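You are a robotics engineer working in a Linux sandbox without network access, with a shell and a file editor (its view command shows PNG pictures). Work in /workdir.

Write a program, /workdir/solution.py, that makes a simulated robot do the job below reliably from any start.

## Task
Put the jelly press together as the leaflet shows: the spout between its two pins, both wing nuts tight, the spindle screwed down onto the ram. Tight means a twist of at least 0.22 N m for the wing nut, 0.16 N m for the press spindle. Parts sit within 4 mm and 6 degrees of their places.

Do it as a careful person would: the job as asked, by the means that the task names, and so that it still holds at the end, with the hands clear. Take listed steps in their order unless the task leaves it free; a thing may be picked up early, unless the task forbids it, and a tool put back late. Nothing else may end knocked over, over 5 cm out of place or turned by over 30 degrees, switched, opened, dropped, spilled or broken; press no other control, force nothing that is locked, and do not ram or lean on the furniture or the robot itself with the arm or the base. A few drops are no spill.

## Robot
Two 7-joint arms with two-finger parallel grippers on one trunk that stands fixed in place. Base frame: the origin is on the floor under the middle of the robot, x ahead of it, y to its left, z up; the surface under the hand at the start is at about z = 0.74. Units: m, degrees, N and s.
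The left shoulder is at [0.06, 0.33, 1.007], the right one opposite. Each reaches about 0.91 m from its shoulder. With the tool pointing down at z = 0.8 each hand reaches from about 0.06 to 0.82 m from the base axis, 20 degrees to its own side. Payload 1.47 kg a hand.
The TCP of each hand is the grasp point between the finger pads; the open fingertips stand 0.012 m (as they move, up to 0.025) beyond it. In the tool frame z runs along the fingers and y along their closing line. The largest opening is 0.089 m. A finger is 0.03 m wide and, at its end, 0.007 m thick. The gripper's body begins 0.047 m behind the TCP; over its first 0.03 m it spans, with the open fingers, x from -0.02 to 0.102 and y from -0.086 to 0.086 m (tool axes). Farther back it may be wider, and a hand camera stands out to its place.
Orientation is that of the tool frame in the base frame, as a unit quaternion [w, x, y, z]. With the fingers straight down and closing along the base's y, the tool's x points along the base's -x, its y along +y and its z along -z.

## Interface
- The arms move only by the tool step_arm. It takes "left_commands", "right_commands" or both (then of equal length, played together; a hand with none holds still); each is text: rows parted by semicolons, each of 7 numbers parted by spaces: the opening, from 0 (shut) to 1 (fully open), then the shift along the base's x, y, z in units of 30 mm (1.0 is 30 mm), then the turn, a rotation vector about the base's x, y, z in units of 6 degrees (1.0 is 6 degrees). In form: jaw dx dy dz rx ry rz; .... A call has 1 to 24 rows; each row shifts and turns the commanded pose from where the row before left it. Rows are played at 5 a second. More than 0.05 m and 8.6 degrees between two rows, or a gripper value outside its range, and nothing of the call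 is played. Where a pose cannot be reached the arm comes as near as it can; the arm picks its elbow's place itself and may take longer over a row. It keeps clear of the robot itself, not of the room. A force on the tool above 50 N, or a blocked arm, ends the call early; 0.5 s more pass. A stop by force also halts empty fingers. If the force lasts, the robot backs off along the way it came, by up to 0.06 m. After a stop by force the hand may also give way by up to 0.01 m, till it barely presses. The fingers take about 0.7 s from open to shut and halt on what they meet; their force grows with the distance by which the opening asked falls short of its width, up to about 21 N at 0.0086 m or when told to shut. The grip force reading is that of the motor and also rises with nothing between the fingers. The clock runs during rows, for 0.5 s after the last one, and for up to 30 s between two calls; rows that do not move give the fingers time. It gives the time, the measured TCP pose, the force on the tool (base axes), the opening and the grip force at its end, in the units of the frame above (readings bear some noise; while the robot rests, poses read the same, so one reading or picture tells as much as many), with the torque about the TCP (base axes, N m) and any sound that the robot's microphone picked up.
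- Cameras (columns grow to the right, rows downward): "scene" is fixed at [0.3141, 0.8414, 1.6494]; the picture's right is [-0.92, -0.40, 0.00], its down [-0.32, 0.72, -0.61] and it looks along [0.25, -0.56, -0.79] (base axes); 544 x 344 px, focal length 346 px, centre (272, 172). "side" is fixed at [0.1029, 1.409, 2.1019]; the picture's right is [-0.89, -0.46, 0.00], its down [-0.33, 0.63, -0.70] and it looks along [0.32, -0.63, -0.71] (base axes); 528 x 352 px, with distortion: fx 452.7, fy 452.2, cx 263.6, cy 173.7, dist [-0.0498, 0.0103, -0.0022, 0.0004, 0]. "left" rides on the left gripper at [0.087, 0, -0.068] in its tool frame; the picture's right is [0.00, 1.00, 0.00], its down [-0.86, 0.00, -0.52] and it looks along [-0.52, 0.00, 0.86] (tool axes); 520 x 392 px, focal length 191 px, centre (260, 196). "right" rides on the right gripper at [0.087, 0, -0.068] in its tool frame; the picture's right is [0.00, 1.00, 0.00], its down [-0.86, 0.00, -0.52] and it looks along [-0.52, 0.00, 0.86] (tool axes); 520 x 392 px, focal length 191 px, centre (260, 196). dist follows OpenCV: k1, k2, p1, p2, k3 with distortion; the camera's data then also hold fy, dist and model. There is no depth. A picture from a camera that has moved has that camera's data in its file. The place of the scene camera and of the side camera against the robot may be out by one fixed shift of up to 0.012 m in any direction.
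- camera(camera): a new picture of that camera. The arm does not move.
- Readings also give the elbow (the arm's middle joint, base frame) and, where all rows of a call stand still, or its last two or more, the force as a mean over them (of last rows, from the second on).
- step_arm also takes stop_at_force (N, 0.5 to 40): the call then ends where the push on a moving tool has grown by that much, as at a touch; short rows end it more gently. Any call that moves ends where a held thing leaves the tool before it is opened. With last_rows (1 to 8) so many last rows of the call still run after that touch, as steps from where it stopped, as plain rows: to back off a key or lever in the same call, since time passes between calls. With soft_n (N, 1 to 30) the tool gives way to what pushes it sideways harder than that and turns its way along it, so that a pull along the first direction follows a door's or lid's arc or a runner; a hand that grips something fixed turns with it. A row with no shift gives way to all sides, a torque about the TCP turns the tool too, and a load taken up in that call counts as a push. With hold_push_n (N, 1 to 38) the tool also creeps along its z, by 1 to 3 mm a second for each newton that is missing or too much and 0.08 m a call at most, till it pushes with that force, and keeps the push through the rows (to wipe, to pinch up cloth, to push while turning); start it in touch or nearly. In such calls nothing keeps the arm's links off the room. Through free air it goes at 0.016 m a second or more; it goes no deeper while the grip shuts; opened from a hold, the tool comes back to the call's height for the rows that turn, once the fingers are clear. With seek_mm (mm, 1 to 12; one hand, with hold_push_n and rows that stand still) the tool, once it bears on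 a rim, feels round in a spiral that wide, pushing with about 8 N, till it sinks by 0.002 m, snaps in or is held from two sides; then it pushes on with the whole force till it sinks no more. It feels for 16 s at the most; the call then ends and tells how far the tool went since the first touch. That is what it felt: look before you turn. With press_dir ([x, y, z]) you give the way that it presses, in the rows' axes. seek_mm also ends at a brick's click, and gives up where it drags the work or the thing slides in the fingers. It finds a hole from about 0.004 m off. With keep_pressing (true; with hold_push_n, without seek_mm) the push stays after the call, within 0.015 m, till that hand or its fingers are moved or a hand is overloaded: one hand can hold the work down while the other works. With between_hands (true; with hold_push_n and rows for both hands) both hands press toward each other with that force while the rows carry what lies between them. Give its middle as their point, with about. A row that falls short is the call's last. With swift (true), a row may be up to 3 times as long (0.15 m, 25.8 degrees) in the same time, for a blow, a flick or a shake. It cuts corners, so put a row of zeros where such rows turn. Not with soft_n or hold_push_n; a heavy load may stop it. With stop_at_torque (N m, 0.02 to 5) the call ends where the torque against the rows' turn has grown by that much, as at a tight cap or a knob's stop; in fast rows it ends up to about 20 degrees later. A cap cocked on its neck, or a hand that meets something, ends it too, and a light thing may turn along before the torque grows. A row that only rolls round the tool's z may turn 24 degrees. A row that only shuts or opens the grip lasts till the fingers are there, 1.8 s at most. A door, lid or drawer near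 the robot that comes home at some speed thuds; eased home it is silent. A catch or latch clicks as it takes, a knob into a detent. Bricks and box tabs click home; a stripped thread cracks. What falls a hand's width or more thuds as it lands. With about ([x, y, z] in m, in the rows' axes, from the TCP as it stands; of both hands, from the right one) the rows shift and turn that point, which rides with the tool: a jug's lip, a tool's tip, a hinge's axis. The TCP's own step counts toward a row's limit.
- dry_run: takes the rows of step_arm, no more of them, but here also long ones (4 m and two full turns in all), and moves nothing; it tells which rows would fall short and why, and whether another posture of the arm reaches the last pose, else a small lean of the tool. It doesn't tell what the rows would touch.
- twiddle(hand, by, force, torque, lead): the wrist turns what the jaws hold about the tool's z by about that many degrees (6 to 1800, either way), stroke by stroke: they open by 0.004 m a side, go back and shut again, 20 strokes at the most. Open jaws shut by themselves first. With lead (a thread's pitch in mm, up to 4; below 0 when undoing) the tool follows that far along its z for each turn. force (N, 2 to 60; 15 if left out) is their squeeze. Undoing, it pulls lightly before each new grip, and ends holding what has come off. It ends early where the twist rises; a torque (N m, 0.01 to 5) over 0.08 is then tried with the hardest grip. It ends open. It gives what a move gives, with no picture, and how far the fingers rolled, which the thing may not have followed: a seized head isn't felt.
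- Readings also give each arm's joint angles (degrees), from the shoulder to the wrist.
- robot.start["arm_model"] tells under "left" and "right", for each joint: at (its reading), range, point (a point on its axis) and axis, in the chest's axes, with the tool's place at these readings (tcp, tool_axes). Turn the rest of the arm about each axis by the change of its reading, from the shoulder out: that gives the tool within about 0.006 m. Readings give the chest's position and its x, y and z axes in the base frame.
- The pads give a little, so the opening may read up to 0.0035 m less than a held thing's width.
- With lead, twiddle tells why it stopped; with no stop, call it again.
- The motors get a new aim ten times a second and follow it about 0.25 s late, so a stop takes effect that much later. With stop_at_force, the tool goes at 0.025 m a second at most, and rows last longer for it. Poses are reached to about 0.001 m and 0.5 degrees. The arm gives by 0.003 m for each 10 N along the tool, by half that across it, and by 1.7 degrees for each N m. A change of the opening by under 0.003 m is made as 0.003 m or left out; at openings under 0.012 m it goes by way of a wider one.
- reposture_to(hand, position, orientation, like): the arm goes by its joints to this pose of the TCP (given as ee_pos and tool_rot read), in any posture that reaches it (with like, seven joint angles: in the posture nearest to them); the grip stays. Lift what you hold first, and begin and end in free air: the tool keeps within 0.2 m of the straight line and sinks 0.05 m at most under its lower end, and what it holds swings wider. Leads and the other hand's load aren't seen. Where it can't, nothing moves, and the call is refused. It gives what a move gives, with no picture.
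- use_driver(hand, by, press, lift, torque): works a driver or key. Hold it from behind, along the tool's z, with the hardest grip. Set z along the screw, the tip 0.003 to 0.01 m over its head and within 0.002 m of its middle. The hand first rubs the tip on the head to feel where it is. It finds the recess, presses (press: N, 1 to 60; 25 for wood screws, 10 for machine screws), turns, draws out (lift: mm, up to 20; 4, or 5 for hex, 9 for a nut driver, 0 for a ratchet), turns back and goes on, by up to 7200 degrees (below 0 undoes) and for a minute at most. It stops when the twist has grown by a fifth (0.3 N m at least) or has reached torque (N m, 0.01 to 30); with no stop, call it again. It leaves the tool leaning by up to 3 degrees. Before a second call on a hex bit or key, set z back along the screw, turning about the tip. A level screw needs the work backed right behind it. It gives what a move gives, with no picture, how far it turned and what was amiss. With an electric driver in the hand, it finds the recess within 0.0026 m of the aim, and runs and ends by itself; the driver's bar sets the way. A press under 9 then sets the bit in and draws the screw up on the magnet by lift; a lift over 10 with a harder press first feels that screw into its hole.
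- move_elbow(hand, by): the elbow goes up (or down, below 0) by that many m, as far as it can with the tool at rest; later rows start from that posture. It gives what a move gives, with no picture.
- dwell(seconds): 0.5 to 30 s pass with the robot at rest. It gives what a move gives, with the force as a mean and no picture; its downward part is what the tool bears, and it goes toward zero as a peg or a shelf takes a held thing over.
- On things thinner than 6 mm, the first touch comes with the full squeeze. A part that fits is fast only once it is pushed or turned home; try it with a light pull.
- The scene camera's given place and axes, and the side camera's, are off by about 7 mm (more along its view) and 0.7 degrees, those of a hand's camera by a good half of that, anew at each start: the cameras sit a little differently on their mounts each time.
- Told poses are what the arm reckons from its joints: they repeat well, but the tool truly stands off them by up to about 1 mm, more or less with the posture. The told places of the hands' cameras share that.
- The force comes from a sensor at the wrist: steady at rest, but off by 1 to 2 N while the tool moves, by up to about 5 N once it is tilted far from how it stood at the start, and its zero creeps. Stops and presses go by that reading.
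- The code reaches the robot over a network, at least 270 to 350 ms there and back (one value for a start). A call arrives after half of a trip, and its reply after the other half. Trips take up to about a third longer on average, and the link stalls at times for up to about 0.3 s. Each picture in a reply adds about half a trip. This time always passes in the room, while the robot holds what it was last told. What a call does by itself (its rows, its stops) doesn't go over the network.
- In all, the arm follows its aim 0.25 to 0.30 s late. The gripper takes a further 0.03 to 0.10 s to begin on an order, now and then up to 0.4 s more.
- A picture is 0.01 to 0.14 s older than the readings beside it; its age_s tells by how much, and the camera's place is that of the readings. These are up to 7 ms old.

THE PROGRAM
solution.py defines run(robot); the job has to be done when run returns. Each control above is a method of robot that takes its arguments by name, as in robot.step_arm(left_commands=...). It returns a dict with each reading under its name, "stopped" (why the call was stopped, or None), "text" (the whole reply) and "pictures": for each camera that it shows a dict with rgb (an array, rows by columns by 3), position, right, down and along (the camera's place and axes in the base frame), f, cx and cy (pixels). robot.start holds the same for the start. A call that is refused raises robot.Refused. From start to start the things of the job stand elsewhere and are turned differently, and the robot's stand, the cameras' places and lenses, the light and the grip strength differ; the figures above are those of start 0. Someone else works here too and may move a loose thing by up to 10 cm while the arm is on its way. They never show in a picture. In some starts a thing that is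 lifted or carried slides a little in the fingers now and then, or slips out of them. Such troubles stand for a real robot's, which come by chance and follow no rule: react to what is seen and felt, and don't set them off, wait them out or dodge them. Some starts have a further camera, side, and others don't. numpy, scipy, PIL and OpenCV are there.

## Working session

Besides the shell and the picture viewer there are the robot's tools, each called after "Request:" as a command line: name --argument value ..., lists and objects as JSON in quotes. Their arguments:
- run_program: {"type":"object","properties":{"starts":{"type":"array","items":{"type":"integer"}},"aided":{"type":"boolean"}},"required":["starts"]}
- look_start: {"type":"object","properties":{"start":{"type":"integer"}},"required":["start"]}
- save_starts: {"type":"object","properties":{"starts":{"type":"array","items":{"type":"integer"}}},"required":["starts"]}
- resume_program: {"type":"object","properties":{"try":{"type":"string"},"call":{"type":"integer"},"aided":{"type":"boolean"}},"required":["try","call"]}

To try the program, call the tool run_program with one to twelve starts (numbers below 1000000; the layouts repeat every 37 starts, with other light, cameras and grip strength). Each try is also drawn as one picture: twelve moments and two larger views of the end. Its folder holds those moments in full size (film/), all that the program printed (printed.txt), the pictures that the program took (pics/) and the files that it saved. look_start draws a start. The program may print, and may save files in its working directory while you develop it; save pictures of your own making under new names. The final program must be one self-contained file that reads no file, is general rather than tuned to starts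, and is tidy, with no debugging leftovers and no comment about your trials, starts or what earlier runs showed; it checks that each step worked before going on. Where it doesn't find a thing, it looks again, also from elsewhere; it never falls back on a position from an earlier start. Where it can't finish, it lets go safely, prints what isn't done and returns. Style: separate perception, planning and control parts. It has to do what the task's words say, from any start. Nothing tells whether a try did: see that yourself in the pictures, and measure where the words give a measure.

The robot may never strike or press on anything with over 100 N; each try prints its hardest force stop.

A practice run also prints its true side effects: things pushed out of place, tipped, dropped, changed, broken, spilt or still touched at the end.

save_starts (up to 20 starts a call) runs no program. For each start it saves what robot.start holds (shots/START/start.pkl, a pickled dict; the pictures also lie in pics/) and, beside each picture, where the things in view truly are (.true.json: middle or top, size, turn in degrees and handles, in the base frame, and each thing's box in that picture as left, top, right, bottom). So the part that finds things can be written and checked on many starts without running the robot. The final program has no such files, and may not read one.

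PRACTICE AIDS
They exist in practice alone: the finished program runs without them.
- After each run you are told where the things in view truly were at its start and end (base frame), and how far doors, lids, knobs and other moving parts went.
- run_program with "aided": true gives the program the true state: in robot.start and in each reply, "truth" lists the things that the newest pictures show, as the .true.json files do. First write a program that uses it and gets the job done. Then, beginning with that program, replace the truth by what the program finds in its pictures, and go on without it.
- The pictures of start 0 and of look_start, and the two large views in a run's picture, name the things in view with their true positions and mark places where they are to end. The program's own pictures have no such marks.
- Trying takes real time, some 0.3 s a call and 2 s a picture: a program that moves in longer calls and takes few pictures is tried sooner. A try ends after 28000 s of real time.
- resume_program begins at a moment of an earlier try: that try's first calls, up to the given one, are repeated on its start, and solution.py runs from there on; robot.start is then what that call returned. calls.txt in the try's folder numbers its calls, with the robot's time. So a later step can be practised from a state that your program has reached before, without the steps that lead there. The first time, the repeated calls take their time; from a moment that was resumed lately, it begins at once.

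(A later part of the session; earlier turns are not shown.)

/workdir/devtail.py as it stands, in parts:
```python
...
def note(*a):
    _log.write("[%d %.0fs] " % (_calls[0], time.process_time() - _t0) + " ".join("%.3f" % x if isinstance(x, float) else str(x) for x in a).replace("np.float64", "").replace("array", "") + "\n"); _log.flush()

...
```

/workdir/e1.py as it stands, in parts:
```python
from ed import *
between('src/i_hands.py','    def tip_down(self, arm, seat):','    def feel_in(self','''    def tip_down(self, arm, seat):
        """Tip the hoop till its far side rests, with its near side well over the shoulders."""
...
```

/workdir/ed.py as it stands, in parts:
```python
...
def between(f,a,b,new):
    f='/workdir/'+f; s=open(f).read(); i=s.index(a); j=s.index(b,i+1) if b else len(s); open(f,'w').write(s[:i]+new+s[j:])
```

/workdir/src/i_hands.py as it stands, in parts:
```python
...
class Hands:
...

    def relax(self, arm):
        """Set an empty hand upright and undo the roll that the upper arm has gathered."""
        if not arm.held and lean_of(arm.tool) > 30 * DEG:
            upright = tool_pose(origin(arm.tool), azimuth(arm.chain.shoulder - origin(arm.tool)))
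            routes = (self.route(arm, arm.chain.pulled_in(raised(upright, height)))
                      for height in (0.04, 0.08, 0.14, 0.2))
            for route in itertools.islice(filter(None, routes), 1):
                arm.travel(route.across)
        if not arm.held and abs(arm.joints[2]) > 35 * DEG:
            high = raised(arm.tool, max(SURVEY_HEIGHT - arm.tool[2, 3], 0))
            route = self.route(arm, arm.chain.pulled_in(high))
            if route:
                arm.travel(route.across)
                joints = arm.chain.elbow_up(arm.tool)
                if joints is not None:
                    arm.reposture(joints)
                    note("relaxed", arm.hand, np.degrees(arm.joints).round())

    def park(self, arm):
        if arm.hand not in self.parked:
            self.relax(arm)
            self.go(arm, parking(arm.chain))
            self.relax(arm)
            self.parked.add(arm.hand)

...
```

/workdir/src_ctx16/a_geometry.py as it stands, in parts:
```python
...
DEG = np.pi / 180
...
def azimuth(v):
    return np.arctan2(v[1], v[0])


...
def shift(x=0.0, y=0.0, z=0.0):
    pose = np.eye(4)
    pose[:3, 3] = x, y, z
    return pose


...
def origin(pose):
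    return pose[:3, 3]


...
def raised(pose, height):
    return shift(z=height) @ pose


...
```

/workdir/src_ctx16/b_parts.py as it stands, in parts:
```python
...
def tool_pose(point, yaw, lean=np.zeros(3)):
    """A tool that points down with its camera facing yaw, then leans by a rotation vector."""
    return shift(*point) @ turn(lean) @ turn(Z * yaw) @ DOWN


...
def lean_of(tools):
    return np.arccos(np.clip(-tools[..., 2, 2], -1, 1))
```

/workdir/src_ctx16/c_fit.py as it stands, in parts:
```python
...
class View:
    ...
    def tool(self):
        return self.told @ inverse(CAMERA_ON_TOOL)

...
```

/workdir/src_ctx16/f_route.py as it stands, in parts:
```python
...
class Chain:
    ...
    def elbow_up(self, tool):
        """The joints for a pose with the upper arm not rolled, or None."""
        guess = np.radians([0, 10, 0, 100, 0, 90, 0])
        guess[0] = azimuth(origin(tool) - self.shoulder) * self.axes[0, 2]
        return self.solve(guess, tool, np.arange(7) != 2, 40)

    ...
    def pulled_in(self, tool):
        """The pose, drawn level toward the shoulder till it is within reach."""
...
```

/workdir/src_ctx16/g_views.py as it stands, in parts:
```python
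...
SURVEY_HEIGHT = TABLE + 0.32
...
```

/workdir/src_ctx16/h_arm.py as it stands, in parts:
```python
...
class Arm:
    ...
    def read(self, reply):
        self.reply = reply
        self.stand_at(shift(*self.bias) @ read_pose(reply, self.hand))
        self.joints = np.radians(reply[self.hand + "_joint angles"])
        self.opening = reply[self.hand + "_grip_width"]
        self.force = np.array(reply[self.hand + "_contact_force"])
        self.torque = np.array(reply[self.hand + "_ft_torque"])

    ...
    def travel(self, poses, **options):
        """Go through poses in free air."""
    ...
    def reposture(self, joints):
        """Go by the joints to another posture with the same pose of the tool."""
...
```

```bash
cd /workdir && cat > /tmp/e.py <<'E'
exec(open('/workdir/ed.py').read())
between('src/i_hands.py','    def relax(self, arm):','    def park(self, arm):','''    def rise_to(self, arm, goals):
        """Go to over the first of some poses to which there is a route; tell whether there is."""
        for goal in goals:
            route = self.route(arm, arm.chain.pulled_in(goal))
            if route:
                arm.travel(route.across)
                return True
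        return False

    def relax(self, arm):
        """Set an empty hand upright, or else draw it back; undo the roll that the arm gathered."""
        if arm.held:
            return
        if lean_of(arm.tool) > 30 * DEG:
            inward = (arm.chain.shoulder - origin(arm.tool)) * (1, 1, 0)
            upright = tool_pose(origin(arm.tool), azimuth(inward))
            self.rise_to(arm, [raised(upright, height) for height in (0.04, 0.08, 0.14, 0.2)]
                         + [shift(*inward * share) @ arm.tool for share in (0.3, 0.2, 0.1)])
        rolled = abs(arm.joints[2]) > 35 * DEG or abs(arm.joints[4]) > 90 * DEG
        if rolled and self.rise_to(arm, [raised(arm.tool, max(SURVEY_HEIGHT - arm.tool[2, 3], 0))]):
            joints = arm.chain.elbow_up(arm.tool)
            if joints is not None:
                arm.reposture(joints)
                note("relaxed", arm.hand, np.degrees(arm.joints).round())

''')
E
cat ed.py; python /tmp/e.py; sed -n 30,68p src/i_hands.py; ./build.sh 068_start456 406
```

```text
def sub(f,a,b,n=1):
    f='/workdir/'+f; s=open(f).read(); assert s.count(a)>=1,(f,a); open(f,'w').write(s.replace(a,b,n))
def between(f,a,b,new):
    f='/workdir/'+f; s=open(f).read(); i=s.index(a); j=s.index(b,i+1) if b else len(s); open(f,'w').write(s[:i]+new+s[j:])

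    def go(self, arm, goal, stay_above=False):
        route = self.route(arm, goal)
        if route is None:
            raise Setback(f"the {arm.hand} hand finds no clear way")
        arm.travel(route.across)
        if not stay_above:
            arm.travel(route.down, stop_at_force=10)

    def rise_to(self, arm, goals):
        """Go to over the first of some poses to which there is a route; tell whether there is."""
        for goal in goals:
            route = self.route(arm, arm.chain.pulled_in(goal))
            if route:
                arm.travel(route.across)
                return True
        return False

    def relax(self, arm):
        """Set an empty hand upright, or else draw it back; undo the roll that the arm gathered."""
        if arm.held:
            return
        if lean_of(arm.tool) > 30 * DEG:
            inward = (arm.chain.shoulder - origin(arm.tool)) * (1, 1, 0)
            upright = tool_pose(origin(arm.tool), azimuth(inward))
            self.rise_to(arm, [raised(upright, height) for height in (0.04, 0.08, 0.14, 0.2)]
                         + [shift(*inward * share) @ arm.tool for share in (0.3, 0.2, 0.1)])
        rolled = abs(arm.joints[2]) > 35 * DEG or abs(arm.joints[4]) > 90 * DEG
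        if rolled and self.rise_to(arm, [raised(arm.tool, max(SURVEY_HEIGHT - arm.tool[2, 3], 0))]):
            joints = arm.chain.elbow_up(arm.tool)
            if joints is not None:
                arm.reposture(joints)
                note("relaxed", arm.hand, np.degrees(arm.joints).round())

    def park(self, arm):
        if arm.hand not in self.parked:
            self.relax(arm)
            self.go(arm, parking(arm.chain))
            self.relax(arm)
```

```bash
cd /workdir; ls; tail -5 solution.py; cat build.sh
```

```text
__pycache__
a.log
b.log
build.sh
ctx.sh
d1.pkl
d1.py
d2.pkl
d2.py
d3.py
d4.pkl
d4.py
d5.pkl
d5.py
d6.py
d7.py
d8.pkl
d8.py
data.py
dev.py
devtail.py
dims.py
dims2.py
e1.py
e2.py
e3.py
e4.py
e5.py
ed.py
ex.py
ex2.py
exp_hoop.py
exp_r3.py
geo.py
hbase.py
hx.sh
kin.py
lg.sh
mont.py
mp.py
nutnew0.pkl
nutnew1.pkl
nutref0.pkl
nutref1.pkl
off.py
p1.py
p2.py
p3.py
p4.py
p5.py
p6.py
p7.py
pf.py
pics
pm.py
q.py
q1.py
q2.py
q3.py
q4.py
q5.py
q6.py
q7.py
q8.py
runs
shots
show.py
sm.sh
sol_a.py
sol_dev.py
solution.py
src
src_ctx10
src_ctx11
src_ctx12
src_ctx13
src_ctx14
src_ctx16
src_ctx2
src_ctx4
src_ctx5
src_ctx6
src_ctx8
src_ctx9
st2.py
st3.py
st4.py
start0
sv.sh
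sv2.py
t1.py
t10.py
t11.py
t12.py
t13.py
t14.py
t15.py
t16.py
t17.py
t18.py
t19.py
t2.py
t20.py
t21.py
t22.py
t23.py
t24.py
t25.py
t26.pkl
t26.py
t27.py
t27a.txt
t27b.txt
t28.py
t29.py
t3.pkl
t3.py
t30.py
t31.py
t32.py
t33.py
t34.py
t4.pkl
t4.py
t5.py
t50.py
t51.py
t52.py
t53.py
t54.py
t55.py
t56.py
t57.py
t58.py
t59.py
t6.py
t60.py
t61.py
t7.pkl
t7.py
t8.py
t9.py
truth.py
v
why.py
        if "experiment" in globals(): return experiment(robot)
        if RESUME: return resumed(restore(robot, *RESUME))
        _run(Spy(robot))
    finally: flush()
RESUME=('068_start456',406)
#!/bin/bash
# build.sh [run call] ; EXP=file adds an experiment
cd /workdir; cat src/*.py devtail.py > solution.py
if [ -n "$1" ]; then echo "RESUME=('$1',$2)" >> solution.py; else echo "RESUME=None" >> solution.py; fi
[ -n "$EXP" ] && cat $EXP >> solution.py
python -m pyflakes solution.py 2>/dev/null | grep -v "redefinition\|imported but" | head; python -m py_compile solution.py
```

Request:
resume_program --try "068_start456" --call 406

```text
start 456: the program ran to its end; ended at 2566 s after 637 calls; force stops 0; side effects: none; picture: runs/069_start456/film.png
truly, at the start (base frame, m): jelly press stand middle [0.652, 0.113, 0.835], turned 90.0 degrees; juice pan middle [0.534, 0.403, 0.75], turned 98.0 degrees; socket ring middle [0.748, 0.399, 0.749], turned -4.0 degrees; oak stave middle [0.395, 0.175, 0.787], turned -74.0 degrees; oak stave middle [0.387, -0.032, 0.787], turned 76.0 degrees; oak stave middle [0.523, -0.118, 0.795], turned -85.0 degrees; oak stave middle [0.564, -0.101, 0.787], turned -178.0 degrees; oak stave middle [0.572, -0.217, 0.787], turned -34.0 degrees; oak stave middle [0.79, -0.215, 0.787], turned -93.0 degrees; oak stave middle [0.554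, -0.427, 0.787], turned -137.0 degrees; oak stave middle [0.404, -0.289, 0.787], turned -99.0 degrees; oak stave middle [0.434, -0.03, 0.787], turned 68.0 degrees; basket hoop middle [0.69, -0.131, 0.748], turned -85.0 degrees; wooden ram middle [0.811, 0.599, 0.788], turned 173.0 degrees; press yoke middle [0.459, 0.14, 0.751], turned -81.0 degrees; thick washer middle [0.589, -0.32, 0.758], turned -90.0 degrees
truly, at the end (base frame, m): jelly press stand middle [0.652, 0.113, 0.835], turned 89.0 degrees; juice pan middle [0.668, 0.114, 0.782], turned 89.0 degrees; socket ring middle [0.653, 0.117, 0.785], turned 9.0 degrees; oak stave middle [0.664, 0.17, 0.827], turned -11.0 degrees; oak stave middle [0.697, 0.15, 0.827], turned 129.0 degrees; oak stave middle [0.661, 0.06, 0.827], turned -171.0 degrees; oak stave middle [0.626, 0.164, 0.827], turned -151.0 degrees; oak stave middle [0.6, 0.135, 0.827], turned -111.0 degrees; oak stave middle [0.6, 0.097, 0.827], turned 109.0 degrees; oak stave middle [0.709, 0.114, 0.827], turned -91.0 degrees; oak stave middle [0.695, 0.078, 0.827], turned 49.0 degrees; oak stave middle [0.624, 0.067, 0.827], turned 149.0 degrees; basket hoop middle [0.654, 0.114, 0.865], turned -151.0 degrees; wooden ram middle [0.653, 0.114, 0.842], turned -58.0 degrees; press yoke middle [0.652, 0.113, 0.911], turned -91.0 degrees; thick washer middle [0.653, 0.226, 0.918], turned 86.0 degrees
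Setback: the hoop slipped out of the fingers
Setback: the nut slipped out of the fingers
Setback: the nut slipped out of the fingers
undone: []
```

```bash
cd /workdir; ./build.sh; grep -n "TIGHT" runs/069_start456/log.txt; cat devtail.py; wc src/*.py
```

```text
521:[824 28s] TIGHT nut True -0.181
675:[957 39s] TIGHT nut True -0.151
773:[1039 41s] TIGHT spindle True 0.144


import os, pickle, time
np.set_printoptions(precision=3, suppress=True, linewidth=200)
_log = open("log.txt", "w"); _calls = [0]; _t0 = time.process_time()
def note(*a):
    _log.write("[%d %.0fs] " % (_calls[0], time.process_time() - _t0) + " ".join("%.3f" % x if isinstance(x, float) else str(x) for x in a).replace("np.float64", "").replace("array", "") + "\n"); _log.flush()

class Spy:
    def __init__(self, robot, start=None): self._r = robot; self.start = start or robot.start; self.Refused = robot.Refused
    def __getattr__(self, n):
        f = getattr(self._r, n)
        def g(**k):
            flush(); _calls[0] += 1
            try: r = f(**k)
            except Exception as e:
                note("   !", n, repr(e)[:300]); _calls[0] -= 1; raise
            if n != "camera":
                h = k.get("hand") or ("left" if "left_commands" in k else "right")
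                o = {a: b for a, b in k.items() if "commands" not in a and a != "hand"}
                rows = np.array([x.split() for x in k.get(h + "_commands", "0 0 0 0 0 0 0").split(";")], float)
                extra = [l for l in r["text"].split("\n") if "sound" in l.lower() or n != "step_arm" and ":" not in l]
                note("   .", h[0], n if n != "step_arm" else "%dx%s" % (len(rows), (rows.sum(0)[1:] * [30, 30, 30, 6, 6, 6]).round(1)), o or "", "p", (np.array(r[h + "_ee_pos"]) * 1e3).round(1), "F", r[h + "_contact_force"], "T", r[h + "_ft_torque"], "w%.1f g%.0f" % (r[h + "_grip_width"] * 1e3, r[h + "_grasp_force"]), r["stopped"] or "", extra or "")
                self.last = {a: b for a, b in r.items() if a != "pictures"}; self.last_call = _calls[0]
            if n == "camera": self.truth = r.get("truth")
            return r
        return g

def checkpoint(job, label):
    spy = job.arms["left"].robot
    st = dict(start={**{k: v for k, v in spy.start.items() if k != "pictures"}, **spy.last}, outline=job.world.outline, parked=set(job.parked),
              things=[(t.kind, t.pose, t.fitted, t.shape.solids if t.kind == "clutter" else None) for t in job.world.things],
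              arms={h: (a.lens.error, a.jaw) for h, a in job.arms.items()}, bias={h: a.bias for h, a in job.arms.items()}, table={h: a.lens.table for h, a in job.arms.items()},
              held={h: (job.world.things.index(a.held), a.load.pose) for h, a in job.arms.items() if a.held})
    pickle.dump(st, open("ck_%d.pkl" % _calls[0], "wb")); note("CHECKPOINT", label)

def restore(robot, run, call):
    st = pickle.load(open("/workdir/runs/%s/ck_%d.pkl" % (run, call), "rb")); _calls[0] = call
    spy = Spy(robot, st["start"]); spy.last = st["start"]
    job = Job(spy); job.world.outline = st["outline"]; job.parked = st["parked"]
    for k, p, f, s in st["things"]:
        t = Thing(k, p, Shape(s, 6 * MM) if s else None); t.fitted = f; job.world.things.append(t)
    for h, (e, j) in st["arms"].items(): job.arms[h].lens.error, job.arms[h].jaw = e, j
    for h, t in st.get("table", {}).items(): job.arms[h].lens.table = t
    for h, b in st.get("bias", {}).items(): job.arms[h].bias = b; job.arms[h].read(st["start"])
    for h, (i, p) in st.get("held", {}).items(): a = job.arms[h]; a.held = job.world.things[i]; a.load = Load(a.held.shape, p)
    return job

_look = Arm.look
_pending = []
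def flush():
    for n, d, w in _pending:
        d["after"] = [(t.kind, t.pose) for t in w.things if t.kind != "clutter"]; pickle.dump(d, open("v_%d.pkl" % n, "wb"))
    _pending.clear()
def look(self):
    v = _look(self); w = self.dev_world
    tr = getattr(self.robot, "truth", None)
    if tr and self.held:
        t = self.held; tr = tr["things"] if isinstance(tr, dict) else tr
        c = [x for x in tr if t.kind in x["name"].split()[-1]]
        if c:
            x = min(c, key=lambda x: norm(np.array(x["centre"]) - t.middle))
            note("      truth-belief(tool axes)", t.kind, ((np.array(x["centre"]) - t.middle) @ self.tool[:3, :3] / MM).round(1), "tilt", x["tilt"], round(tilt_of(t.pose) / DEG, 1))
    _pending.append((_calls[0], dict(hand=self.hand, opening=self.opening, lens=self.lens.error, table=self.lens.table, told=v.told, focal=v.focal, centre=v.centre, png=cv2.imencode('.png', (v.rgb[..., ::-1] * 255).round().astype(np.uint8))[1],
                     things=[(t.kind, t.pose) for t in w.things if t.kind != "clutter"]), w))
    return v
Arm.look = look
_init = Job.__init__
def init(self, robot):
    _init(self, robot)
    for a in self.arms.values(): a.dev_world = self.world
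Job.__init__ = init
def resumed(job):
    job.begin = lambda start: None
    print("undone:", job.work(None))
_run = run
def run(robot):
    try:
        import warnings; warnings.simplefilter("ignore")
        if "experiment" in globals(): return experiment(robot)
        if RESUME: return resumed(restore(robot, *RESUME))
        _run(Spy(robot))
    finally: flush()
   232   1085   8628 src/a_geometry.py
   169   1069   7135 src/b_parts.py
   377   2275  18303 src/c_fit.py
    74    390   3561 src/d_map.py
   376   2739  20797 src/e_search.py
   215   1266  11177 src/e_world.py
   193   1199   9766 src/f_route.py
   359   2506  18464 src/g_grips.py
    65    359   2981 src/g_views.py
   123    549   5190 src/h_arm.py
   357   1906  17610 src/i_hands.py
   221   1012  10449 src/j_job.py
  2761  16355 134061 total
```

```bash
cd /workdir; cat src/a_geometry.py src/b_parts.py src/c_fit.py
```

```text
"""Assemble the jelly press in the order of its leaflet.

The file has five parts: geometry (poses and part models), perception (finding the parts in
pictures), planning (reach, clearance, choice of grips), control (arm motions and touches) and
the job itself. Lengths are in metres and angles in radians unless a name says otherwise.
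"""
import contextlib
import copy
import heapq
import itertools
from collections import Counter, namedtuple
from functools import cached_property, lru_cache

import cv2
import numpy as np
from scipy import ndimage, sparse
from scipy.linalg import block_diag
from scipy.spatial import ConvexHull, cKDTree

# =============================================================================================
# Geometry
# =============================================================================================

MM = 0.001
DEG = np.pi / 180
TABLE = 0.74
X, Y, Z = np.eye(3)
HANDS = ("left", "right")


def norm(v):
    return np.linalg.norm(v, axis=-1)


def unit(v):
    v = np.asarray(v, float)
    return v / np.maximum(norm(v), 1e-12)[..., None]


def wrap(angle, period=2 * np.pi):
    return (angle + period / 2) % period - period / 2


def heading(angle):
    return np.array([np.cos(angle), np.sin(angle), 0.0])


def azimuth(v):
    return np.arctan2(v[1], v[0])


def turn(vector):
    """The pose that turns by a rotation vector."""
    pose = np.eye(4)
    pose[:3, :3] = cv2.Rodrigues(np.asarray(vector, float))[0]
    return pose


def turn_vector(pose):
    r = pose[:3, :3]
    axis = np.array([r[2, 1] - r[1, 2], r[0, 2] - r[2, 0], r[1, 0] - r[0, 1]]) / 2
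    sine, cosine = norm(axis), (np.trace(r) - 1) / 2
    if sine < 1e-3 and cosine < 0:
        return cv2.Rodrigues(np.ascontiguousarray(r))[0].ravel()
    return axis * (np.arctan2(sine, cosine) / sine if sine > 1e-9 else 1.0)


def shift(x=0.0, y=0.0, z=0.0):
    pose = np.eye(4)
    pose[:3, 3] = x, y, z
    return pose


def place(x, y, z, yaw=0.0):
    return shift(x, y, z) @ turn(Z * yaw)


def inverse(pose):
    out = np.eye(4)
    out[:3, :3] = pose[:3, :3].T
    out[:3, 3] = -pose[:3, :3].T @ pose[:3, 3]
    return out


def carry(pose, points):
    return np.asarray(points) @ pose[:3, :3].T + pose[:3, 3]


def origin(pose):
    return pose[:3, 3]


def yaw_of(pose):
    return azimuth(pose[:3, 0])


def tilt_of(pose):
    return np.arccos(np.clip(pose[2, 2], -1, 1))


def turned_about(point, vector):
    """The motion that turns by a rotation vector about a point."""
    return shift(*point) @ turn(vector) @ shift(*-np.asarray(point))


def apart(first, second):
    """The distance and the angle between two poses."""
    return norm(origin(first) - origin(second)), norm(turn_vector(inverse(first) @ second))


def raised(pose, height):
    return shift(z=height) @ pose


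def polygon(apothem, sides, first_side=0.0):
    angles = first_side + (np.arange(sides) - 0.5) * 2 * np.pi / sides
    return apothem / np.cos(np.pi / sides) * np.c_[np.cos(angles), np.sin(angles)]


def circle(radius, count=16):
    return radius * np.array([heading(2 * np.pi * k / count) for k in range(count)])


def prism(outline, low, high):
    """Corners of an upright prism; this and the next three helpers take millimetres."""
    return MM * np.array([(x, y, z) for z in (low, high) for x, y in outline], float)


def box(xs, ys, zs):
    return MM * np.array(list(itertools.product(xs, ys, zs)), float)


def lathe(*profile, sides=24, at=(0, 0)):
    """Corners of a round body given as (radius, height) pairs."""
    rim = polygon(2 / (1 + 1 / np.cos(np.pi / sides)), sides)
    return MM * np.array([(*(r * p + at), z) for r, z in profile for p in rim])


def wall(inner, outer, low, high):
    """The convex pieces of a wall between two closed outlines."""
    return [prism([inner[i - 1], inner[i], outer[i], outer[i - 1]], low, high)
            for i in range(len(inner))]


def repeated(solids, count):
    return [carry(turn(Z * 2 * np.pi * i / count), s) for i in range(count) for s in solids]


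Edges = namedtuple("Edges", "points along first second sharp")
Faces = namedtuple("Faces", "points normals")


class Shape:
    """A rigid body made of convex solids, with points sampled on its edges and faces."""

    def __init__(self, solids, spacing=4 * MM):
        self.solids, self.spacing = solids, spacing
        self.corners = np.vstack(solids)
        self.low, self.high = self.corners.min(0), self.corners.max(0)
        self.middle = (self.low + self.high) / 2
        self.radius = norm(self.corners - self.middle).max()
        self.hulls = [ConvexHull(s) for s in solids]
        planes = [np.unique(h.equations.round(6), axis=0) for h in self.hulls]
        self.planes = np.vstack(planes)
        self.first_plane = np.cumsum([0] + [len(p) for p in planes[:-1]])

    @cached_property
    def edges(self):
        rows = []
        for hull in self.hulls:
            for i, neighbours in enumerate(hull.neighbors):
                for j in neighbours[neighbours > i]:
                    first, second = hull.equations[[i, j], :3]
                    if first @ second > 0.9995:
                        continue
                    a, b = hull.points[np.intersect1d(hull.simplices[i], hull.simplices[j])]
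                    count = max(1, round(norm(b - a) / self.spacing))
                    rows += [(a + (b - a) * (k + 0.5) / count, unit(b - a), first, second)
                             for k in range(count)]
        points, along, first, second = np.array(rows).transpose(1, 0, 2)
        around = [np.cos(a) * unit(first + second) + np.sin(a) * unit(first - second)
                  for a in np.linspace(0.1, 6.4, 12, endpoint=False)]
        buried = sum(self.distance(points + 0.3 * MM * way) < 0 for way in around)
        own = sum((np.sum(way * first, 1) < 0) & (np.sum(way * second, 1) < 0) for way in around)
        real = (buried <= own) | (buried < 5) | ((buried > 7) & (buried < 11))
        sharp = np.sum(first * second, 1) < 0.78
        return Edges(*(column[real] for column in (points, along, first, second, sharp)))

    @cached_property
    def faces(self):
        corners = np.vstack([h.points[h.simplices] for h in self.hulls])
        normals = np.vstack([h.equations[:, :3] for h in self.hulls])
        area = norm(np.cross(corners[:, 1] - corners[:, 0], corners[:, 2] - corners[:, 0])) / 2
        count = int(area.sum() / (1.25 * self.spacing) ** 2) + 1
        face = np.searchsorted(np.cumsum(area), (np.arange(count) + 0.5) * area.sum() / count)
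        chance = np.random.default_rng(0)
        points = np.einsum("ni,nij->nj", chance.dirichlet(np.ones(3), count), corners[face])
        outer = chance.permutation(
            np.flatnonzero(self.distance(points + 0.3 * MM * normals[face]) > 0))
        return Faces(points[outer], normals[face][outer])

    @cached_property
    def cloud(self):
        return np.vstack([self.faces.points, self.edges.points, self.corners])

    def distance(self, points):
        """A lower bound of each point's distance from the body; negative inside it."""
        heights = points @ self.planes[:, :3].T + self.planes[:, 3]
        return np.maximum.reduceat(heights, self.first_plane, axis=1).min(1)

    def gap(self, points, enough):
        """The least distance of any of the points, or enough if all are farther."""
        near = points[np.all((points > self.low - enough) & (points < self.high + enough), 1)]
        return min(enough, self.distance(near).min()) if len(near) else enough

    def entry(self, starts, ends, grow=-0.3 * MM):
        """The share of each way, from start to end, after which it enters the body; else 1."""
        planes = self.planes.astype(np.float32)
        start = (starts @ planes[:, :3].T + planes[:, 3] - grow).astype(np.float32)
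        rate = (ends - starts).astype(np.float32) @ planes[:, :3].T
        crossing = -start / np.where(np.abs(rate) < 1e-9, 1e-9, rate)
        enter = np.maximum.reduceat(np.where(rate <= -1e-9, crossing, 0), self.first_plane, axis=1)
        leave = np.minimum.reduceat(np.where(rate > -1e-9, crossing, 1), self.first_plane, axis=1)
        return np.where(np.maximum(enter, 0) < np.minimum(leave, 1), enter, 1).min(1).clip(0)

    def outline(self, eye):
        """Indices of the edge points that show as lines from the eye."""
        edges = self.edges
        sight = eye - edges.points
        first, second = (np.sum(n * sight, 1) > 0 for n in (edges.first, edges.second))
        index = np.flatnonzero((first != second) | (first & edges.sharp))
        return index[self.entry(eye, edges.points[index]) == 1]


# Part models. Each has its origin in the middle of its foot, and z up as it is assembled.

POST = 112 * MM           # from the stand's middle to each post, along its x
PLATE = 32 * MM           # height of the stand's plate
POST_TOP = 160 * MM       # height of the shoulders that bear the yoke
STUD_TOP = 190 * MM
SOCKET = 56 * MM          # from the ring's middle to each socket's middle
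NINTH = 40 * DEG
PINS = [(side * x, y) for x, y in ((24.2, -95.4), (62.5, 74)) for side in (1, -1)]    # in mm


def bored(inner, outer, low, high, at=(0, 0), sides=12):
    return wall(polygon(inner, sides) + at, polygon(outer, sides) + at, low, high)


def stand_solids():
    ear = [(x, y * side) for x, y in ((90, 24), (122, 24), (132, 20), (136, 10))
           for side in (1, -1)]
    half = [prism(ear, 20, 32), lathe((7.5, 32), (7.5, 160), at=(112, 0), sides=16),
            lathe((4, 160), (4, 185), (3, 190), at=(112, 0), sides=12)]
    pins = [lathe((3, 32), (3, 38.5), (1.2, 43), at=at, sides=10) for at in PINS]
    return [lathe((104, 20), (104, 32), sides=40)] + pins + repeated(half, 2)


def pan_solids():
    def arc(radius):
        gap = np.arcsin(15.7 / radius)
        return radius * np.array([heading(a)[:2] for a in np.linspace(gap, 2 * np.pi - gap, 35)])

    spout = [np.vstack([box((86.6, 92), ys, (4, 19.6)), box((122,), ys, (4, 8))])
             for ys in ((15.7, 18.8), (-15.7, -18.8))]
    floor = [prism(arc(92.1), 0, 4), box((80, 122), (-18.8, 18.8), (0, 4))]
    boss = np.vstack([prism(polygon(43.3, 9), 4, 9), prism(polygon(40.3, 9), 12, 12)])
    return wall(arc(88), arc(92.1), 4, 19.4)[1:] + spout + floor + [boss]


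def ring_solids():
    slope = np.tan(NINTH / 2)

    def band(inner, outer, height):
        return prism([(r, r * slope * side) for r in (inner, outer) for side in (1, -1)], 0, height)

    webs = [prism([(r, side * y) for r in (49.8, 62.2) for y in (15.75, r * slope)], 4, 18)
            for side in (1, -1)]
    return repeated([band(44, 49.8, 18), band(49.8, 62.2, 4), band(62.2, 68, 18)] + webs, 9)


def stave_solids():
    return [box((-15.3, 15.3), (-5.9, 5.9), (0, 77.3)),
            np.vstack([box((-13.5, 13.5), (-3, 3), (77.3, 93)),
                       box((-11.8, 11.8), (-1.3, 1.3), (95.4,))])]


def yoke_solids():
    def edge(*xs):
        return [(x, np.interp(x, (20, 128), (17.4, 10.7))) for x in xs]

    def across(*xs):
        return prism([(x, y * side) for x, y in edge(*xs) for side in (1, -1)], 0, 16)

    half = [across(8, 20, 106), across(118, 127.5), box((-8, 8), (8, 17.4), (0, 16))]
    half += [prism([(x, y * side) for x, w in edge(106, 118) for y in (6, w)], 0, 16)
             for side in (1, -1)]
    return repeated(half + bored(4.9, 8.6, 0, 16, (112, 0)), 2) + bored(6, 13.3, 0, 22, sides=16)


def nut_solids():
    rings = ((3.7, 0), (3.7, 12.2), (9, 0), (7.2, 12.2))
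    hub = [MM * np.array([(*polygon(r, 12)[j], z) for r, z in rings for j in (i - 1, i)])
           for i in range(12)]
    wing = [(r, y, z) for r, z in ((6.4, 2.2), (20.6, 9.2), (22.5, 20.8), (14.2, 22.2), (6, 11))
            for y in (-1.7, 1.7)]
    return hub + repeated([MM * np.array(wing)], 2)


def spindle_solids():
    lobe = [(0, 0), (18.3, -10.6), (25.9, -3.1), (25.9, 3.1), (18.3, 10.6)]
    return [lathe((5.8, 0), (5.8, 60), sides=12)] + repeated([prism(lobe, 60, 74.6)], 6)


def rack_solids():
    xs = (-70, -57, -43, -7, 7, 43, 57, 70)
    ys = (-75, -62.6, -29.4, -16.6, 16.6, 29.4, 62.6, 75)
    bars = [box(xs[i:i + 2], (-75, 75), (0, 22)) for i in (0, 2, 4, 6)]
    webs = [box(xs[i:i + 2], ys[j:j + 2], (0, 22)) for i in (1, 3, 5) for j in (0, 2, 4, 6)]
    return bars + webs + [box((-69, 69), (-74, 74), (0, 8))]


def board_solids():
    block = [box((70, 88.5), (-25, 25), (8, 35)), box((101.5, 120), (-25, 25), (8, 35)),
             box((88.5, 101.5), (6.5, 25), (8, 35)), box((88.5, 101.5), (-25, -6.5), (8, 35)),
             box((88.5, 101.5), (-6.5, 6.5), (8, 11))]
    return block + [box((-125, 125), (-35.8, 35.8), (0, 8)), box((-4.7, 59.7), (-3.7, 3.7), (8, 16))]


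SHAPES = {
    "stand": Shape(stand_solids()),
    "pan": Shape(pan_solids()),
    "ring": Shape(ring_solids(), 3 * MM),
    "stave": Shape(stave_solids(), 2.5 * MM),
    "hoop": Shape(wall(polygon(60, 9), polygon(64.3, 9), 0, 15.8), 3 * MM),
    "ram": Shape([lathe((47.5, 0), (47.5, 15.2), sides=32), lathe((15.6, 15.2), (15.6, 95.8))]),
    "yoke": Shape(yoke_solids(), 3 * MM),
    "washer": Shape(bored(4, 10.9, 0, 3.6, sides=16), 1.5 * MM),
    "nut": Shape(nut_solids(), 1.5 * MM),
    "spindle": Shape(spindle_solids(), 2.5 * MM),
    "rack": Shape(rack_solids()),
    "board": Shape(board_solids()),
}

# The gripper, in the tool frame.

WIDEST = 0.089
DOWN = np.diag([-1.0, 1.0, -1.0, 1.0])


def finger_length(opening):
    """How far the fingertips stand beyond the TCP."""
    return np.sqrt(0.055 ** 2 - (opening / 2 - 0.009) ** 2) - 0.0299


@lru_cache(maxsize=None)
def gripper_shape(millimetres):
    def link(half_width, corners):
        return np.roll(prism(corners, -half_width, half_width), 1, axis=1)

    pad, tip = millimetres / 2, finger_length(millimetres * MM) / MM
    sine, cosine = (pad - 9) / 55, (tip + 29.9) / 55
    knuckle = np.array([(0, 8), (44, 26.5), (50, 25), (57, 9), (55, -6), (0, -8)])
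    root = np.array([(4, -38), (13, -38), (19, -43), (33, -60), (30, -68), (4, -66)])
    finger = [box((-15, 15), (pad, pad + 7), (tip - 8, tip)),
              box((-15, 15), (pad, pad + 12.5), (tip - 46, tip - 7)), link(14, root + (pad, tip)),
              link(14, [(pad + 3, tip - 46), (12, -76), (40, -85), (pad + 30, tip - 68)]),
              link(10, knuckle @ [(sine, cosine), (cosine, -sine)] + (35, -92))]
    body = [np.vstack([box((-22, 27), (-52, 52), (-46,)), box((-26, 32), (-54, 54), (-66,))]),
            np.vstack([box((-26, 32), (-54, 54), (-66,)), box((-38, 38), (-54, 54), (-150,))]),
            lathe((41, -250), (41, -150), sides=12), box((-59, -30), (-17, 17), (-124, -79)),
            box((72, 110), (-16, 16), (-101, -63)),
            np.vstack([box((30, 40), (-9, 9), (-135, -105)), box((80,), (-9, 9), (-100, -75))])]
    return Shape(finger + [s * (1, -1, 1) for s in finger] + body)


def gripper(opening):
    return gripper_shape(round(opening / MM))


def open_fingertips():
    """The ends of the open fingers, as closely as they show in a picture."""
< truncated lines 383-477 >
...."""

    def __init__(self):
        self.error, self.hands, self.table = np.eye(4), {}, np.array([-0.55, 0.07, 0.4])


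def usual_tone(tones, guess, windows):
    """The commonest tone near a guess, sought in ever narrower windows."""
    for window in windows:
        alike = tones[norm((tones - guess) / window) < 1]
        guess = np.median(alike, 0) if len(alike) > 100 else guess
    return guess


class View:
    """One picture from a hand's camera."""

    def __init__(self, picture, lens, opening):
        self.rgb = np.asarray(picture["rgb"], np.float32) / 255
        self.lens, self.opening = lens, opening
        self.focal = picture["f"]
        self.centre = np.array([picture["cx"], picture["cy"]]) - 0.5
        self.told = np.eye(4)
        self.told[:3] = np.array([picture[k] for k in ("right", "down", "along", "position")]).T
        left, _, right = np.linalg.svd(self.told[:3, :3])
        self.told[:3, :3] = left @ right

    @property
    def tool(self):
        return self.told @ inverse(CAMERA_ON_TOOL)

    @property
    def pose(self):
        return self.told @ self.lens.error

    @property
    def eye(self):
        return origin(self.pose)

    def project(self, points):
        """Pixel places and depths of points."""
        local = carry(inverse(self.pose), points)
        depth = np.maximum(local[..., 2], 1e-3)
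        return self.centre + self.focal * local[..., :2] / depth[..., None], depth

    def slopes(self, points):
        """How the pixel places of points change as these move: one 2 x 3 matrix for each."""
        pixels, depth = self.project(points)
        axes = self.pose[:3, :3].T
        return ((self.focal * axes[:2] - (pixels - self.centre)[..., None] * axes[2])
                / depth[:, None, None])

    def at_height(self, pixels, z):
        """Where the rays through pixels meet a level plane."""
        flat = (np.asarray(pixels, float) - self.centre) / self.focal
        rays = np.concatenate([flat, np.ones_like(flat[..., :1])], -1) @ self.pose[:3, :3].T
        return self.eye + rays * ((z - self.eye[2]) / np.minimum(rays[..., 2], -1e-3))[..., None]

    def sample(self, image, pixels, how=cv2.INTER_LINEAR):
        grid = np.asarray(pixels, np.float32)
        flat = grid.reshape(-1, 2)
        padded = np.zeros((-(-len(flat) // 512) * 512 + 512, 2), np.float32)
        padded[:len(flat)] = flat
        values = cv2.remap(image, padded.reshape(-1, 512, 2), None, how,
                           borderMode=cv2.BORDER_REPLICATE)
        return values.reshape(-1, *image.shape[2:])[:len(flat)].reshape(
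            grid.shape[:-1] + image.shape[2:])

    def silhouette(self, solids, pose):
        mask = np.zeros(self.rgb.shape[:2], np.uint8)
        pixels, depth = self.project(carry(pose, np.vstack(solids)))
        pixels = np.c_[(pixels * 8).round(), depth > 0.01].astype(np.int32)
        for corners in np.split(pixels, np.cumsum([len(s) for s in solids[:-1]])):
            corners = corners[corners[:, 2] > 0, :2]
            if len(corners) > 2:
                cv2.fillConvexPoly(mask, cv2.convexHull(corners), 1, shift=3)
        return mask

    def covered(self, things, margin=1):
        """The pixels that things cover, with a margin in pixels."""
        mask = np.zeros(self.rgb.shape[:2], np.uint8)
        for thing in things:
            mask |= self.silhouette(thing.shape.solids, thing.pose)
        return cv2.dilate(mask, np.ones((2 * margin + 1,) * 2, np.uint8))

    @property
    def hand(self):
        """The pixels that the camera's own gripper covers."""
        shape = gripper(self.opening)
        if shape not in self.lens.hands:
            mask = self.silhouette(shape.solids[:11], self.tool)
            self.lens.hands[shape] = cv2.dilate(mask, np.ones((9, 9), np.uint8))
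        return self.lens.hands[shape]

    def tones(self):
        """Each pixel's brightness, redness and yellowness, as logarithms."""
        red, green, blue = np.log(cv2.GaussianBlur(self.rgb, (3, 3), 0.6) + 0.03).transpose(2, 0, 1)
        return np.dstack([(red + green + blue) / 3, red - green, green - blue])

    def balance(self):
        """Learn the lens's colour cast from the table under the hand."""
        cells = grid(self.eye - 0.3, self.eye + 0.3, 0.005)
        tones = self.sample(self.tones(), self.project(cells[self.shows(cells)])[0])
        windows = (0.7, 0.35, 0.3), (0.6, 0.2, 0.2), (0.5, 0.1, 0.12)
        self.lens.table = usual_tone(tones, self.lens.table, windows)

    @cached_property
    def paints(self):
        """For each paint, how likely each pixel is to show it; a speck is unlike its surround."""
        tones, windows = self.tones(), ((0.6, 0.11, 0.15), (0.5, 0.07, 0.1), (0.5, 0.05, 0.08))
        table = usual_tone(tones[::3, ::3][self.hand[::3, ::3] == 0], self.lens.table, windows)
        light, red, yellow = (tones - table).astype(np.float32).transpose(2, 0, 1)
        noise = 1 + 0.5 * np.minimum(light, 0) ** 2
        odds = {}
        for name, (mean, spread, *lines) in PALETTE.items():
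            square = ((light - mean) / spread) ** 2
            for tone, (at, slope, width) in zip((red, yellow), (lines[:3], lines[3:])):
                square += ((tone - at - slope * light) / (width * noise)) ** 2
            odds[name] = (1 + square / 8) ** -5.5 / (spread * lines[2] * lines[5] * noise ** 2)
        total = sum(odds.values()) + 2
        paints = {name: value / total for name, value in odds.items()}
        surround = cv2.medianBlur((self.rgb * 255).astype(np.uint8), 41) / np.float32(255)
        contrast = np.log((cv2.GaussianBlur(self.rgb, (3, 3), 0.6) + 0.1) / (surround + 0.1))
        paints["speck"] = 1 - np.exp(-np.sum(contrast ** 2, -1) / np.float32(0.12))
        return {name: (255 * share).astype(np.uint8) for name, share in paints.items()}

    def paint(self, names, pixels=None):
        """How likely some pixels, or all, are to show any of the named paints."""
        return sum(self.paints[name] if pixels is None else self.sample(self.paints[name], pixels)
                   for name in names) / np.float32(255)

    def imagined(self, tool):
        """The same camera at another pose of the tool, to tell what it would show."""
        other = copy.copy(self)
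        other.told = tool @ CAMERA_ON_TOOL
        return other

    def shows(self, points, others=()):
        """Which points lie in the picture, clear of the gripper and of other things."""
        pixels, depth = self.project(points)
        limit = np.array(self.rgb.shape[1::-1]) - 5
        seen = (depth > 0.03) & np.all((pixels > 4) & (pixels < limit), -1)
        seen &= self.sample(self.hand, pixels, cv2.INTER_NEAREST) == 0
        for other in others:
            seen[seen] = other.entry(self.eye, points[seen]) == 1
        return seen


def visible_edges(view, thing, others):
    """Indices of the thing's edge points that should show in the view."""
    index = thing.shape.outline(carry(inverse(thing.pose), view.eye))
    points = carry(thing.pose, thing.shape.edges.points[index])
    return index[view.shows(points, [o for o in others if o is not thing])]


def edge_normals(view, thing, index):
    """Edge points in the room, their pixel places, picture normals and the normals' slopes."""
    points = carry(thing.pose, thing.shape.edges.points[index])
    slopes = view.slopes(points)
    tangent = np.einsum("nij,nj->ni", slopes, thing.shape.edges.along[index] @ thing.pose[:3, :3].T)
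    normal = unit(tangent[:, ::-1] * (1, -1))
    return points, view.project(points)[0], normal, np.einsum("ni,nij->nj", normal, slopes)


def find_edges(view, pixels, normal, reach):
    """Offset and contrast of the likeliest picture edge across each expected one."""
    steps = np.arange(-np.ceil(2 * reach) - 2, np.ceil(2 * reach) + 2.1, 0.5)
    line = pixels[:, None] + steps[:, None] * normal[:, None]
    side = (normal[:, ::-1] * (1, -1))[:, None]
    colours = sum(view.sample(view.rgb, line + k * side, cv2.INTER_CUBIC) for k in (-1, 0, 1)) / 3
    light = 0.15 + (colours[:, 3:] + colours[:, :-3]).mean(-1) / 2
    contrast = norm(colours[:, 3:] - colours[:, :-3])
    steps = steps[:-3] + 0.75
    before, here, after = contrast[:, :-2], contrast[:, 1:-1], contrast[:, 2:]
    relative = here / light[:, 1:-1]
    merit = np.where((here >= before) & (here > after),
                     relative / (relative + 0.4) * np.exp(-0.5 * (steps[1:-1] / reach) ** 2), 0)
    best = np.arange(len(pixels)), merit.argmax(1)
    bend = np.minimum((before - 2 * here + after)[best], -1e-6)
    offset = steps[1:-1][best[1]] + np.clip(0.25 * (before - after)[best] / bend, -0.25, 0.25)
    return offset, np.where(merit[best] > 0, relative[best], 0)


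def aim_lens(views):
    """Shift the lens of some pictures with open jaws till the fingers show where they are."""
    view, fingers = views[0], Thing("fingers", views[0].tool, open_fingertips())
    light = np.percentile([each.rgb.mean(-1) for each in views], 75, 0)
    light = np.clip(3 * light / np.median(light) - 1, 0, 1).astype(np.float32)
    edges = fingers.shape.edges
    first, second = (np.sum(normals * (origin(CAMERA_ON_TOOL) - edges.points), 1) > 0
                     for normals in (edges.first, edges.second))
    rim = np.flatnonzero((first != second) & (edges.points[:, 2] > -0.02))
    for step, count, blur in ((3, 6, 4), (1, 3, 1.5), (0.3, 3, 1), (0.1, 3, 1)):
        shifts = box(*[step * np.arange(-count, count + 1)] * 3)
        points, _, normal, _ = edge_normals(view, fingers, rim)
        pixels = view.project(points - shifts[:, None] @ view.pose[:3, :3].T)[0]
        outer, inner = (view.sample(cv2.GaussianBlur(light, (0, 0), blur), pixels + side * normal)
                        for side in (blur, -blur))
        view.lens.error = view.lens.error @ shift(*shifts[np.abs(outer - inner).sum(1).argmax()])
    view.lens.hands.clear()


def twist_rows(slopes, points, centre):
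    return np.hstack([slopes, np.cross(points - centre, slopes)])


def twisted(pose, step, centre):
    return shift(*step[:3]) @ turned_about(centre, step[3:]) @ pose


def fit(things, spreads, views, others=(), reaches=(4, 2.8, 2, 1.4, 1, 1), lenses=()):
    """Move things, and any given lenses, until their edges lie on those in the pictures.

    Each round looks for edges within one of the reaches, in pixels.
    """
    spread = block_diag(*spreads, *[MOUNT_SPREAD] * len(lenses))
    total, shown = np.zeros(len(spread)), {}
    for count, reach in enumerate(reaches):
        matrix, vector = np.zeros((len(spread),) * 2), np.zeros(len(spread))
        for (i, thing), view in itertools.product(enumerate(things), views):
            if count % 3 == 0:
                shown[i, view] = visible_edges(view, thing, {*things, *others})
            if len(shown[i, view]) < 4:
                continue
            points, pixels, normal, slopes = edge_normals(view, thing, shown[i, view])
            offset, contrast = find_edges(view, pixels, normal, reach)
            weight = (contrast ** 2 / (contrast ** 2 + 0.05)
                      / (1 + (offset / (0.6 * reach)) ** 2) ** 2 / reach ** 2)
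            rows = np.zeros((len(points), len(spread)))
            rows[:, 6 * i:6 * i + 6] = twist_rows(slopes, points, thing.middle)
            if view.lens in lenses:
                k = 6 * (len(things) + lenses.index(view.lens))
                rows[:, k:k + 6] = -twist_rows(slopes @ view.pose[:3, :3],
                                               carry(inverse(view.pose), points), 0)
            matrix += rows.T @ (rows * weight[:, None])
            vector += rows.T @ (offset * weight)
        step = np.linalg.solve(spread.T @ matrix @ spread + np.eye(len(spread)),
                               spread.T @ vector - total)
        total += step
        moves = (spread @ step).reshape(-1, 6)
        for thing, move in zip(things, moves):
            thing.pose = twisted(thing.pose, move, thing.middle)
        for lens, move in zip(lenses, moves[len(things):]):
            lens.error = lens.error @ twisted(np.eye(4), move, np.zeros(3))


def hinge(thing, point, vector):
    """The shift and turn of a thing's middle as it turns a little about a point."""
    return np.r_[np.cross(vector, thing.middle - point), vector]


def hides_foot(kind, tool):
    """Whether a part's top hides its foot from the camera of a tool, given in the part's frame."""
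    eye, (radius, _, height) = origin(tool @ CAMERA_ON_TOOL), SHAPES[kind].high
    return norm(eye[:2]) * height < 1.6 * radius * eye[2]


def play_in_hand(thing, tool):
    """How a held thing may be off: it slides down; a wide one also sags and skews on the pads."""
    pads, axes = carry(tool, 0.018 * Z), tool[:3, :3].T
    sag = np.cross(thing.middle - pads, -Z) * 1.5 * DEG / 0.06
    if thing.kind == "spindle":
        sag = axes[1] * 1.5 * DEG * (not hides_foot(thing.kind, inverse(thing.pose) @ tool))
    skew = DEG * (1.0 if thing.shape.radius > 0.06 else 0.05)
    upright = unit(Z - axes[1] * axes[1, 2])
    return np.array([np.r_[Z * MM, 0, 0, 0], hinge(thing, pads, sag),
                     np.r_[axes[0] * (0.1 * MM + 0.05 * skew), 0, 0, 0],
                     np.r_[axes[1] * (0.05 * MM + 0.02 * skew), 0, 0, 0],
                     hinge(thing, pads, axes[1] * skew), hinge(thing, pads, upright * skew)]).T


def bite(thing, view):
    """How deep a thing reaches in between the fingers."""
    x, y, z = carry(inverse(view.tool), thing.cloud).T
    between = (abs(x) < 0.015) & (abs(y) < view.opening / 2 + 2 * MM)
    return finger_length(view.opening) - z[between].min(initial=1)


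def edge_support(thing, views, others=()):
    """The share of the thing's expected edges that the pictures confirm, and their number."""
    marks = [np.zeros(0)]
    for view in views:
        index = visible_edges(view, thing, others)
        if len(index):
            _, pixels, normal, _ = edge_normals(view, thing, index)
            offset, contrast = find_edges(view, pixels, normal, 1.0)
            marks.append(contrast ** 2 / (contrast ** 2 + 0.03) * np.exp(-(offset / 1.0) ** 2))
    marks = np.concatenate(marks)
    return marks.sum() / (len(marks) + 5), len(marks)


def find_disc(view, guess, radius, reach):
    """The middle of the plainest and clearest level disc within some reach of a guess."""
    offsets = reach / 20 * box(range(-20, 21), range(-20, 21), (0,)) / MM
    spots = guess + offsets[norm(offsets) < reach]
    middle, inner, outer = (
        view.sample(view.rgb, view.project(spots[:, None] + circle(share * radius))[0],
                    cv2.INTER_CUBIC) for share in (0, 0.73, 1.33))
    face = (middle + inner).mean(1, keepdims=True) / 2
    rim, blots = (norm(inner - other) / (0.15 + face.mean(-1)) for other in (outer, face))
    scores = np.mean(rim / (rim + 0.25) - blots / (blots + 0.25), 1)
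    return spots[np.argmax(scores - 0.07 * (norm(spots - guess) / reach) ** 2)]
```

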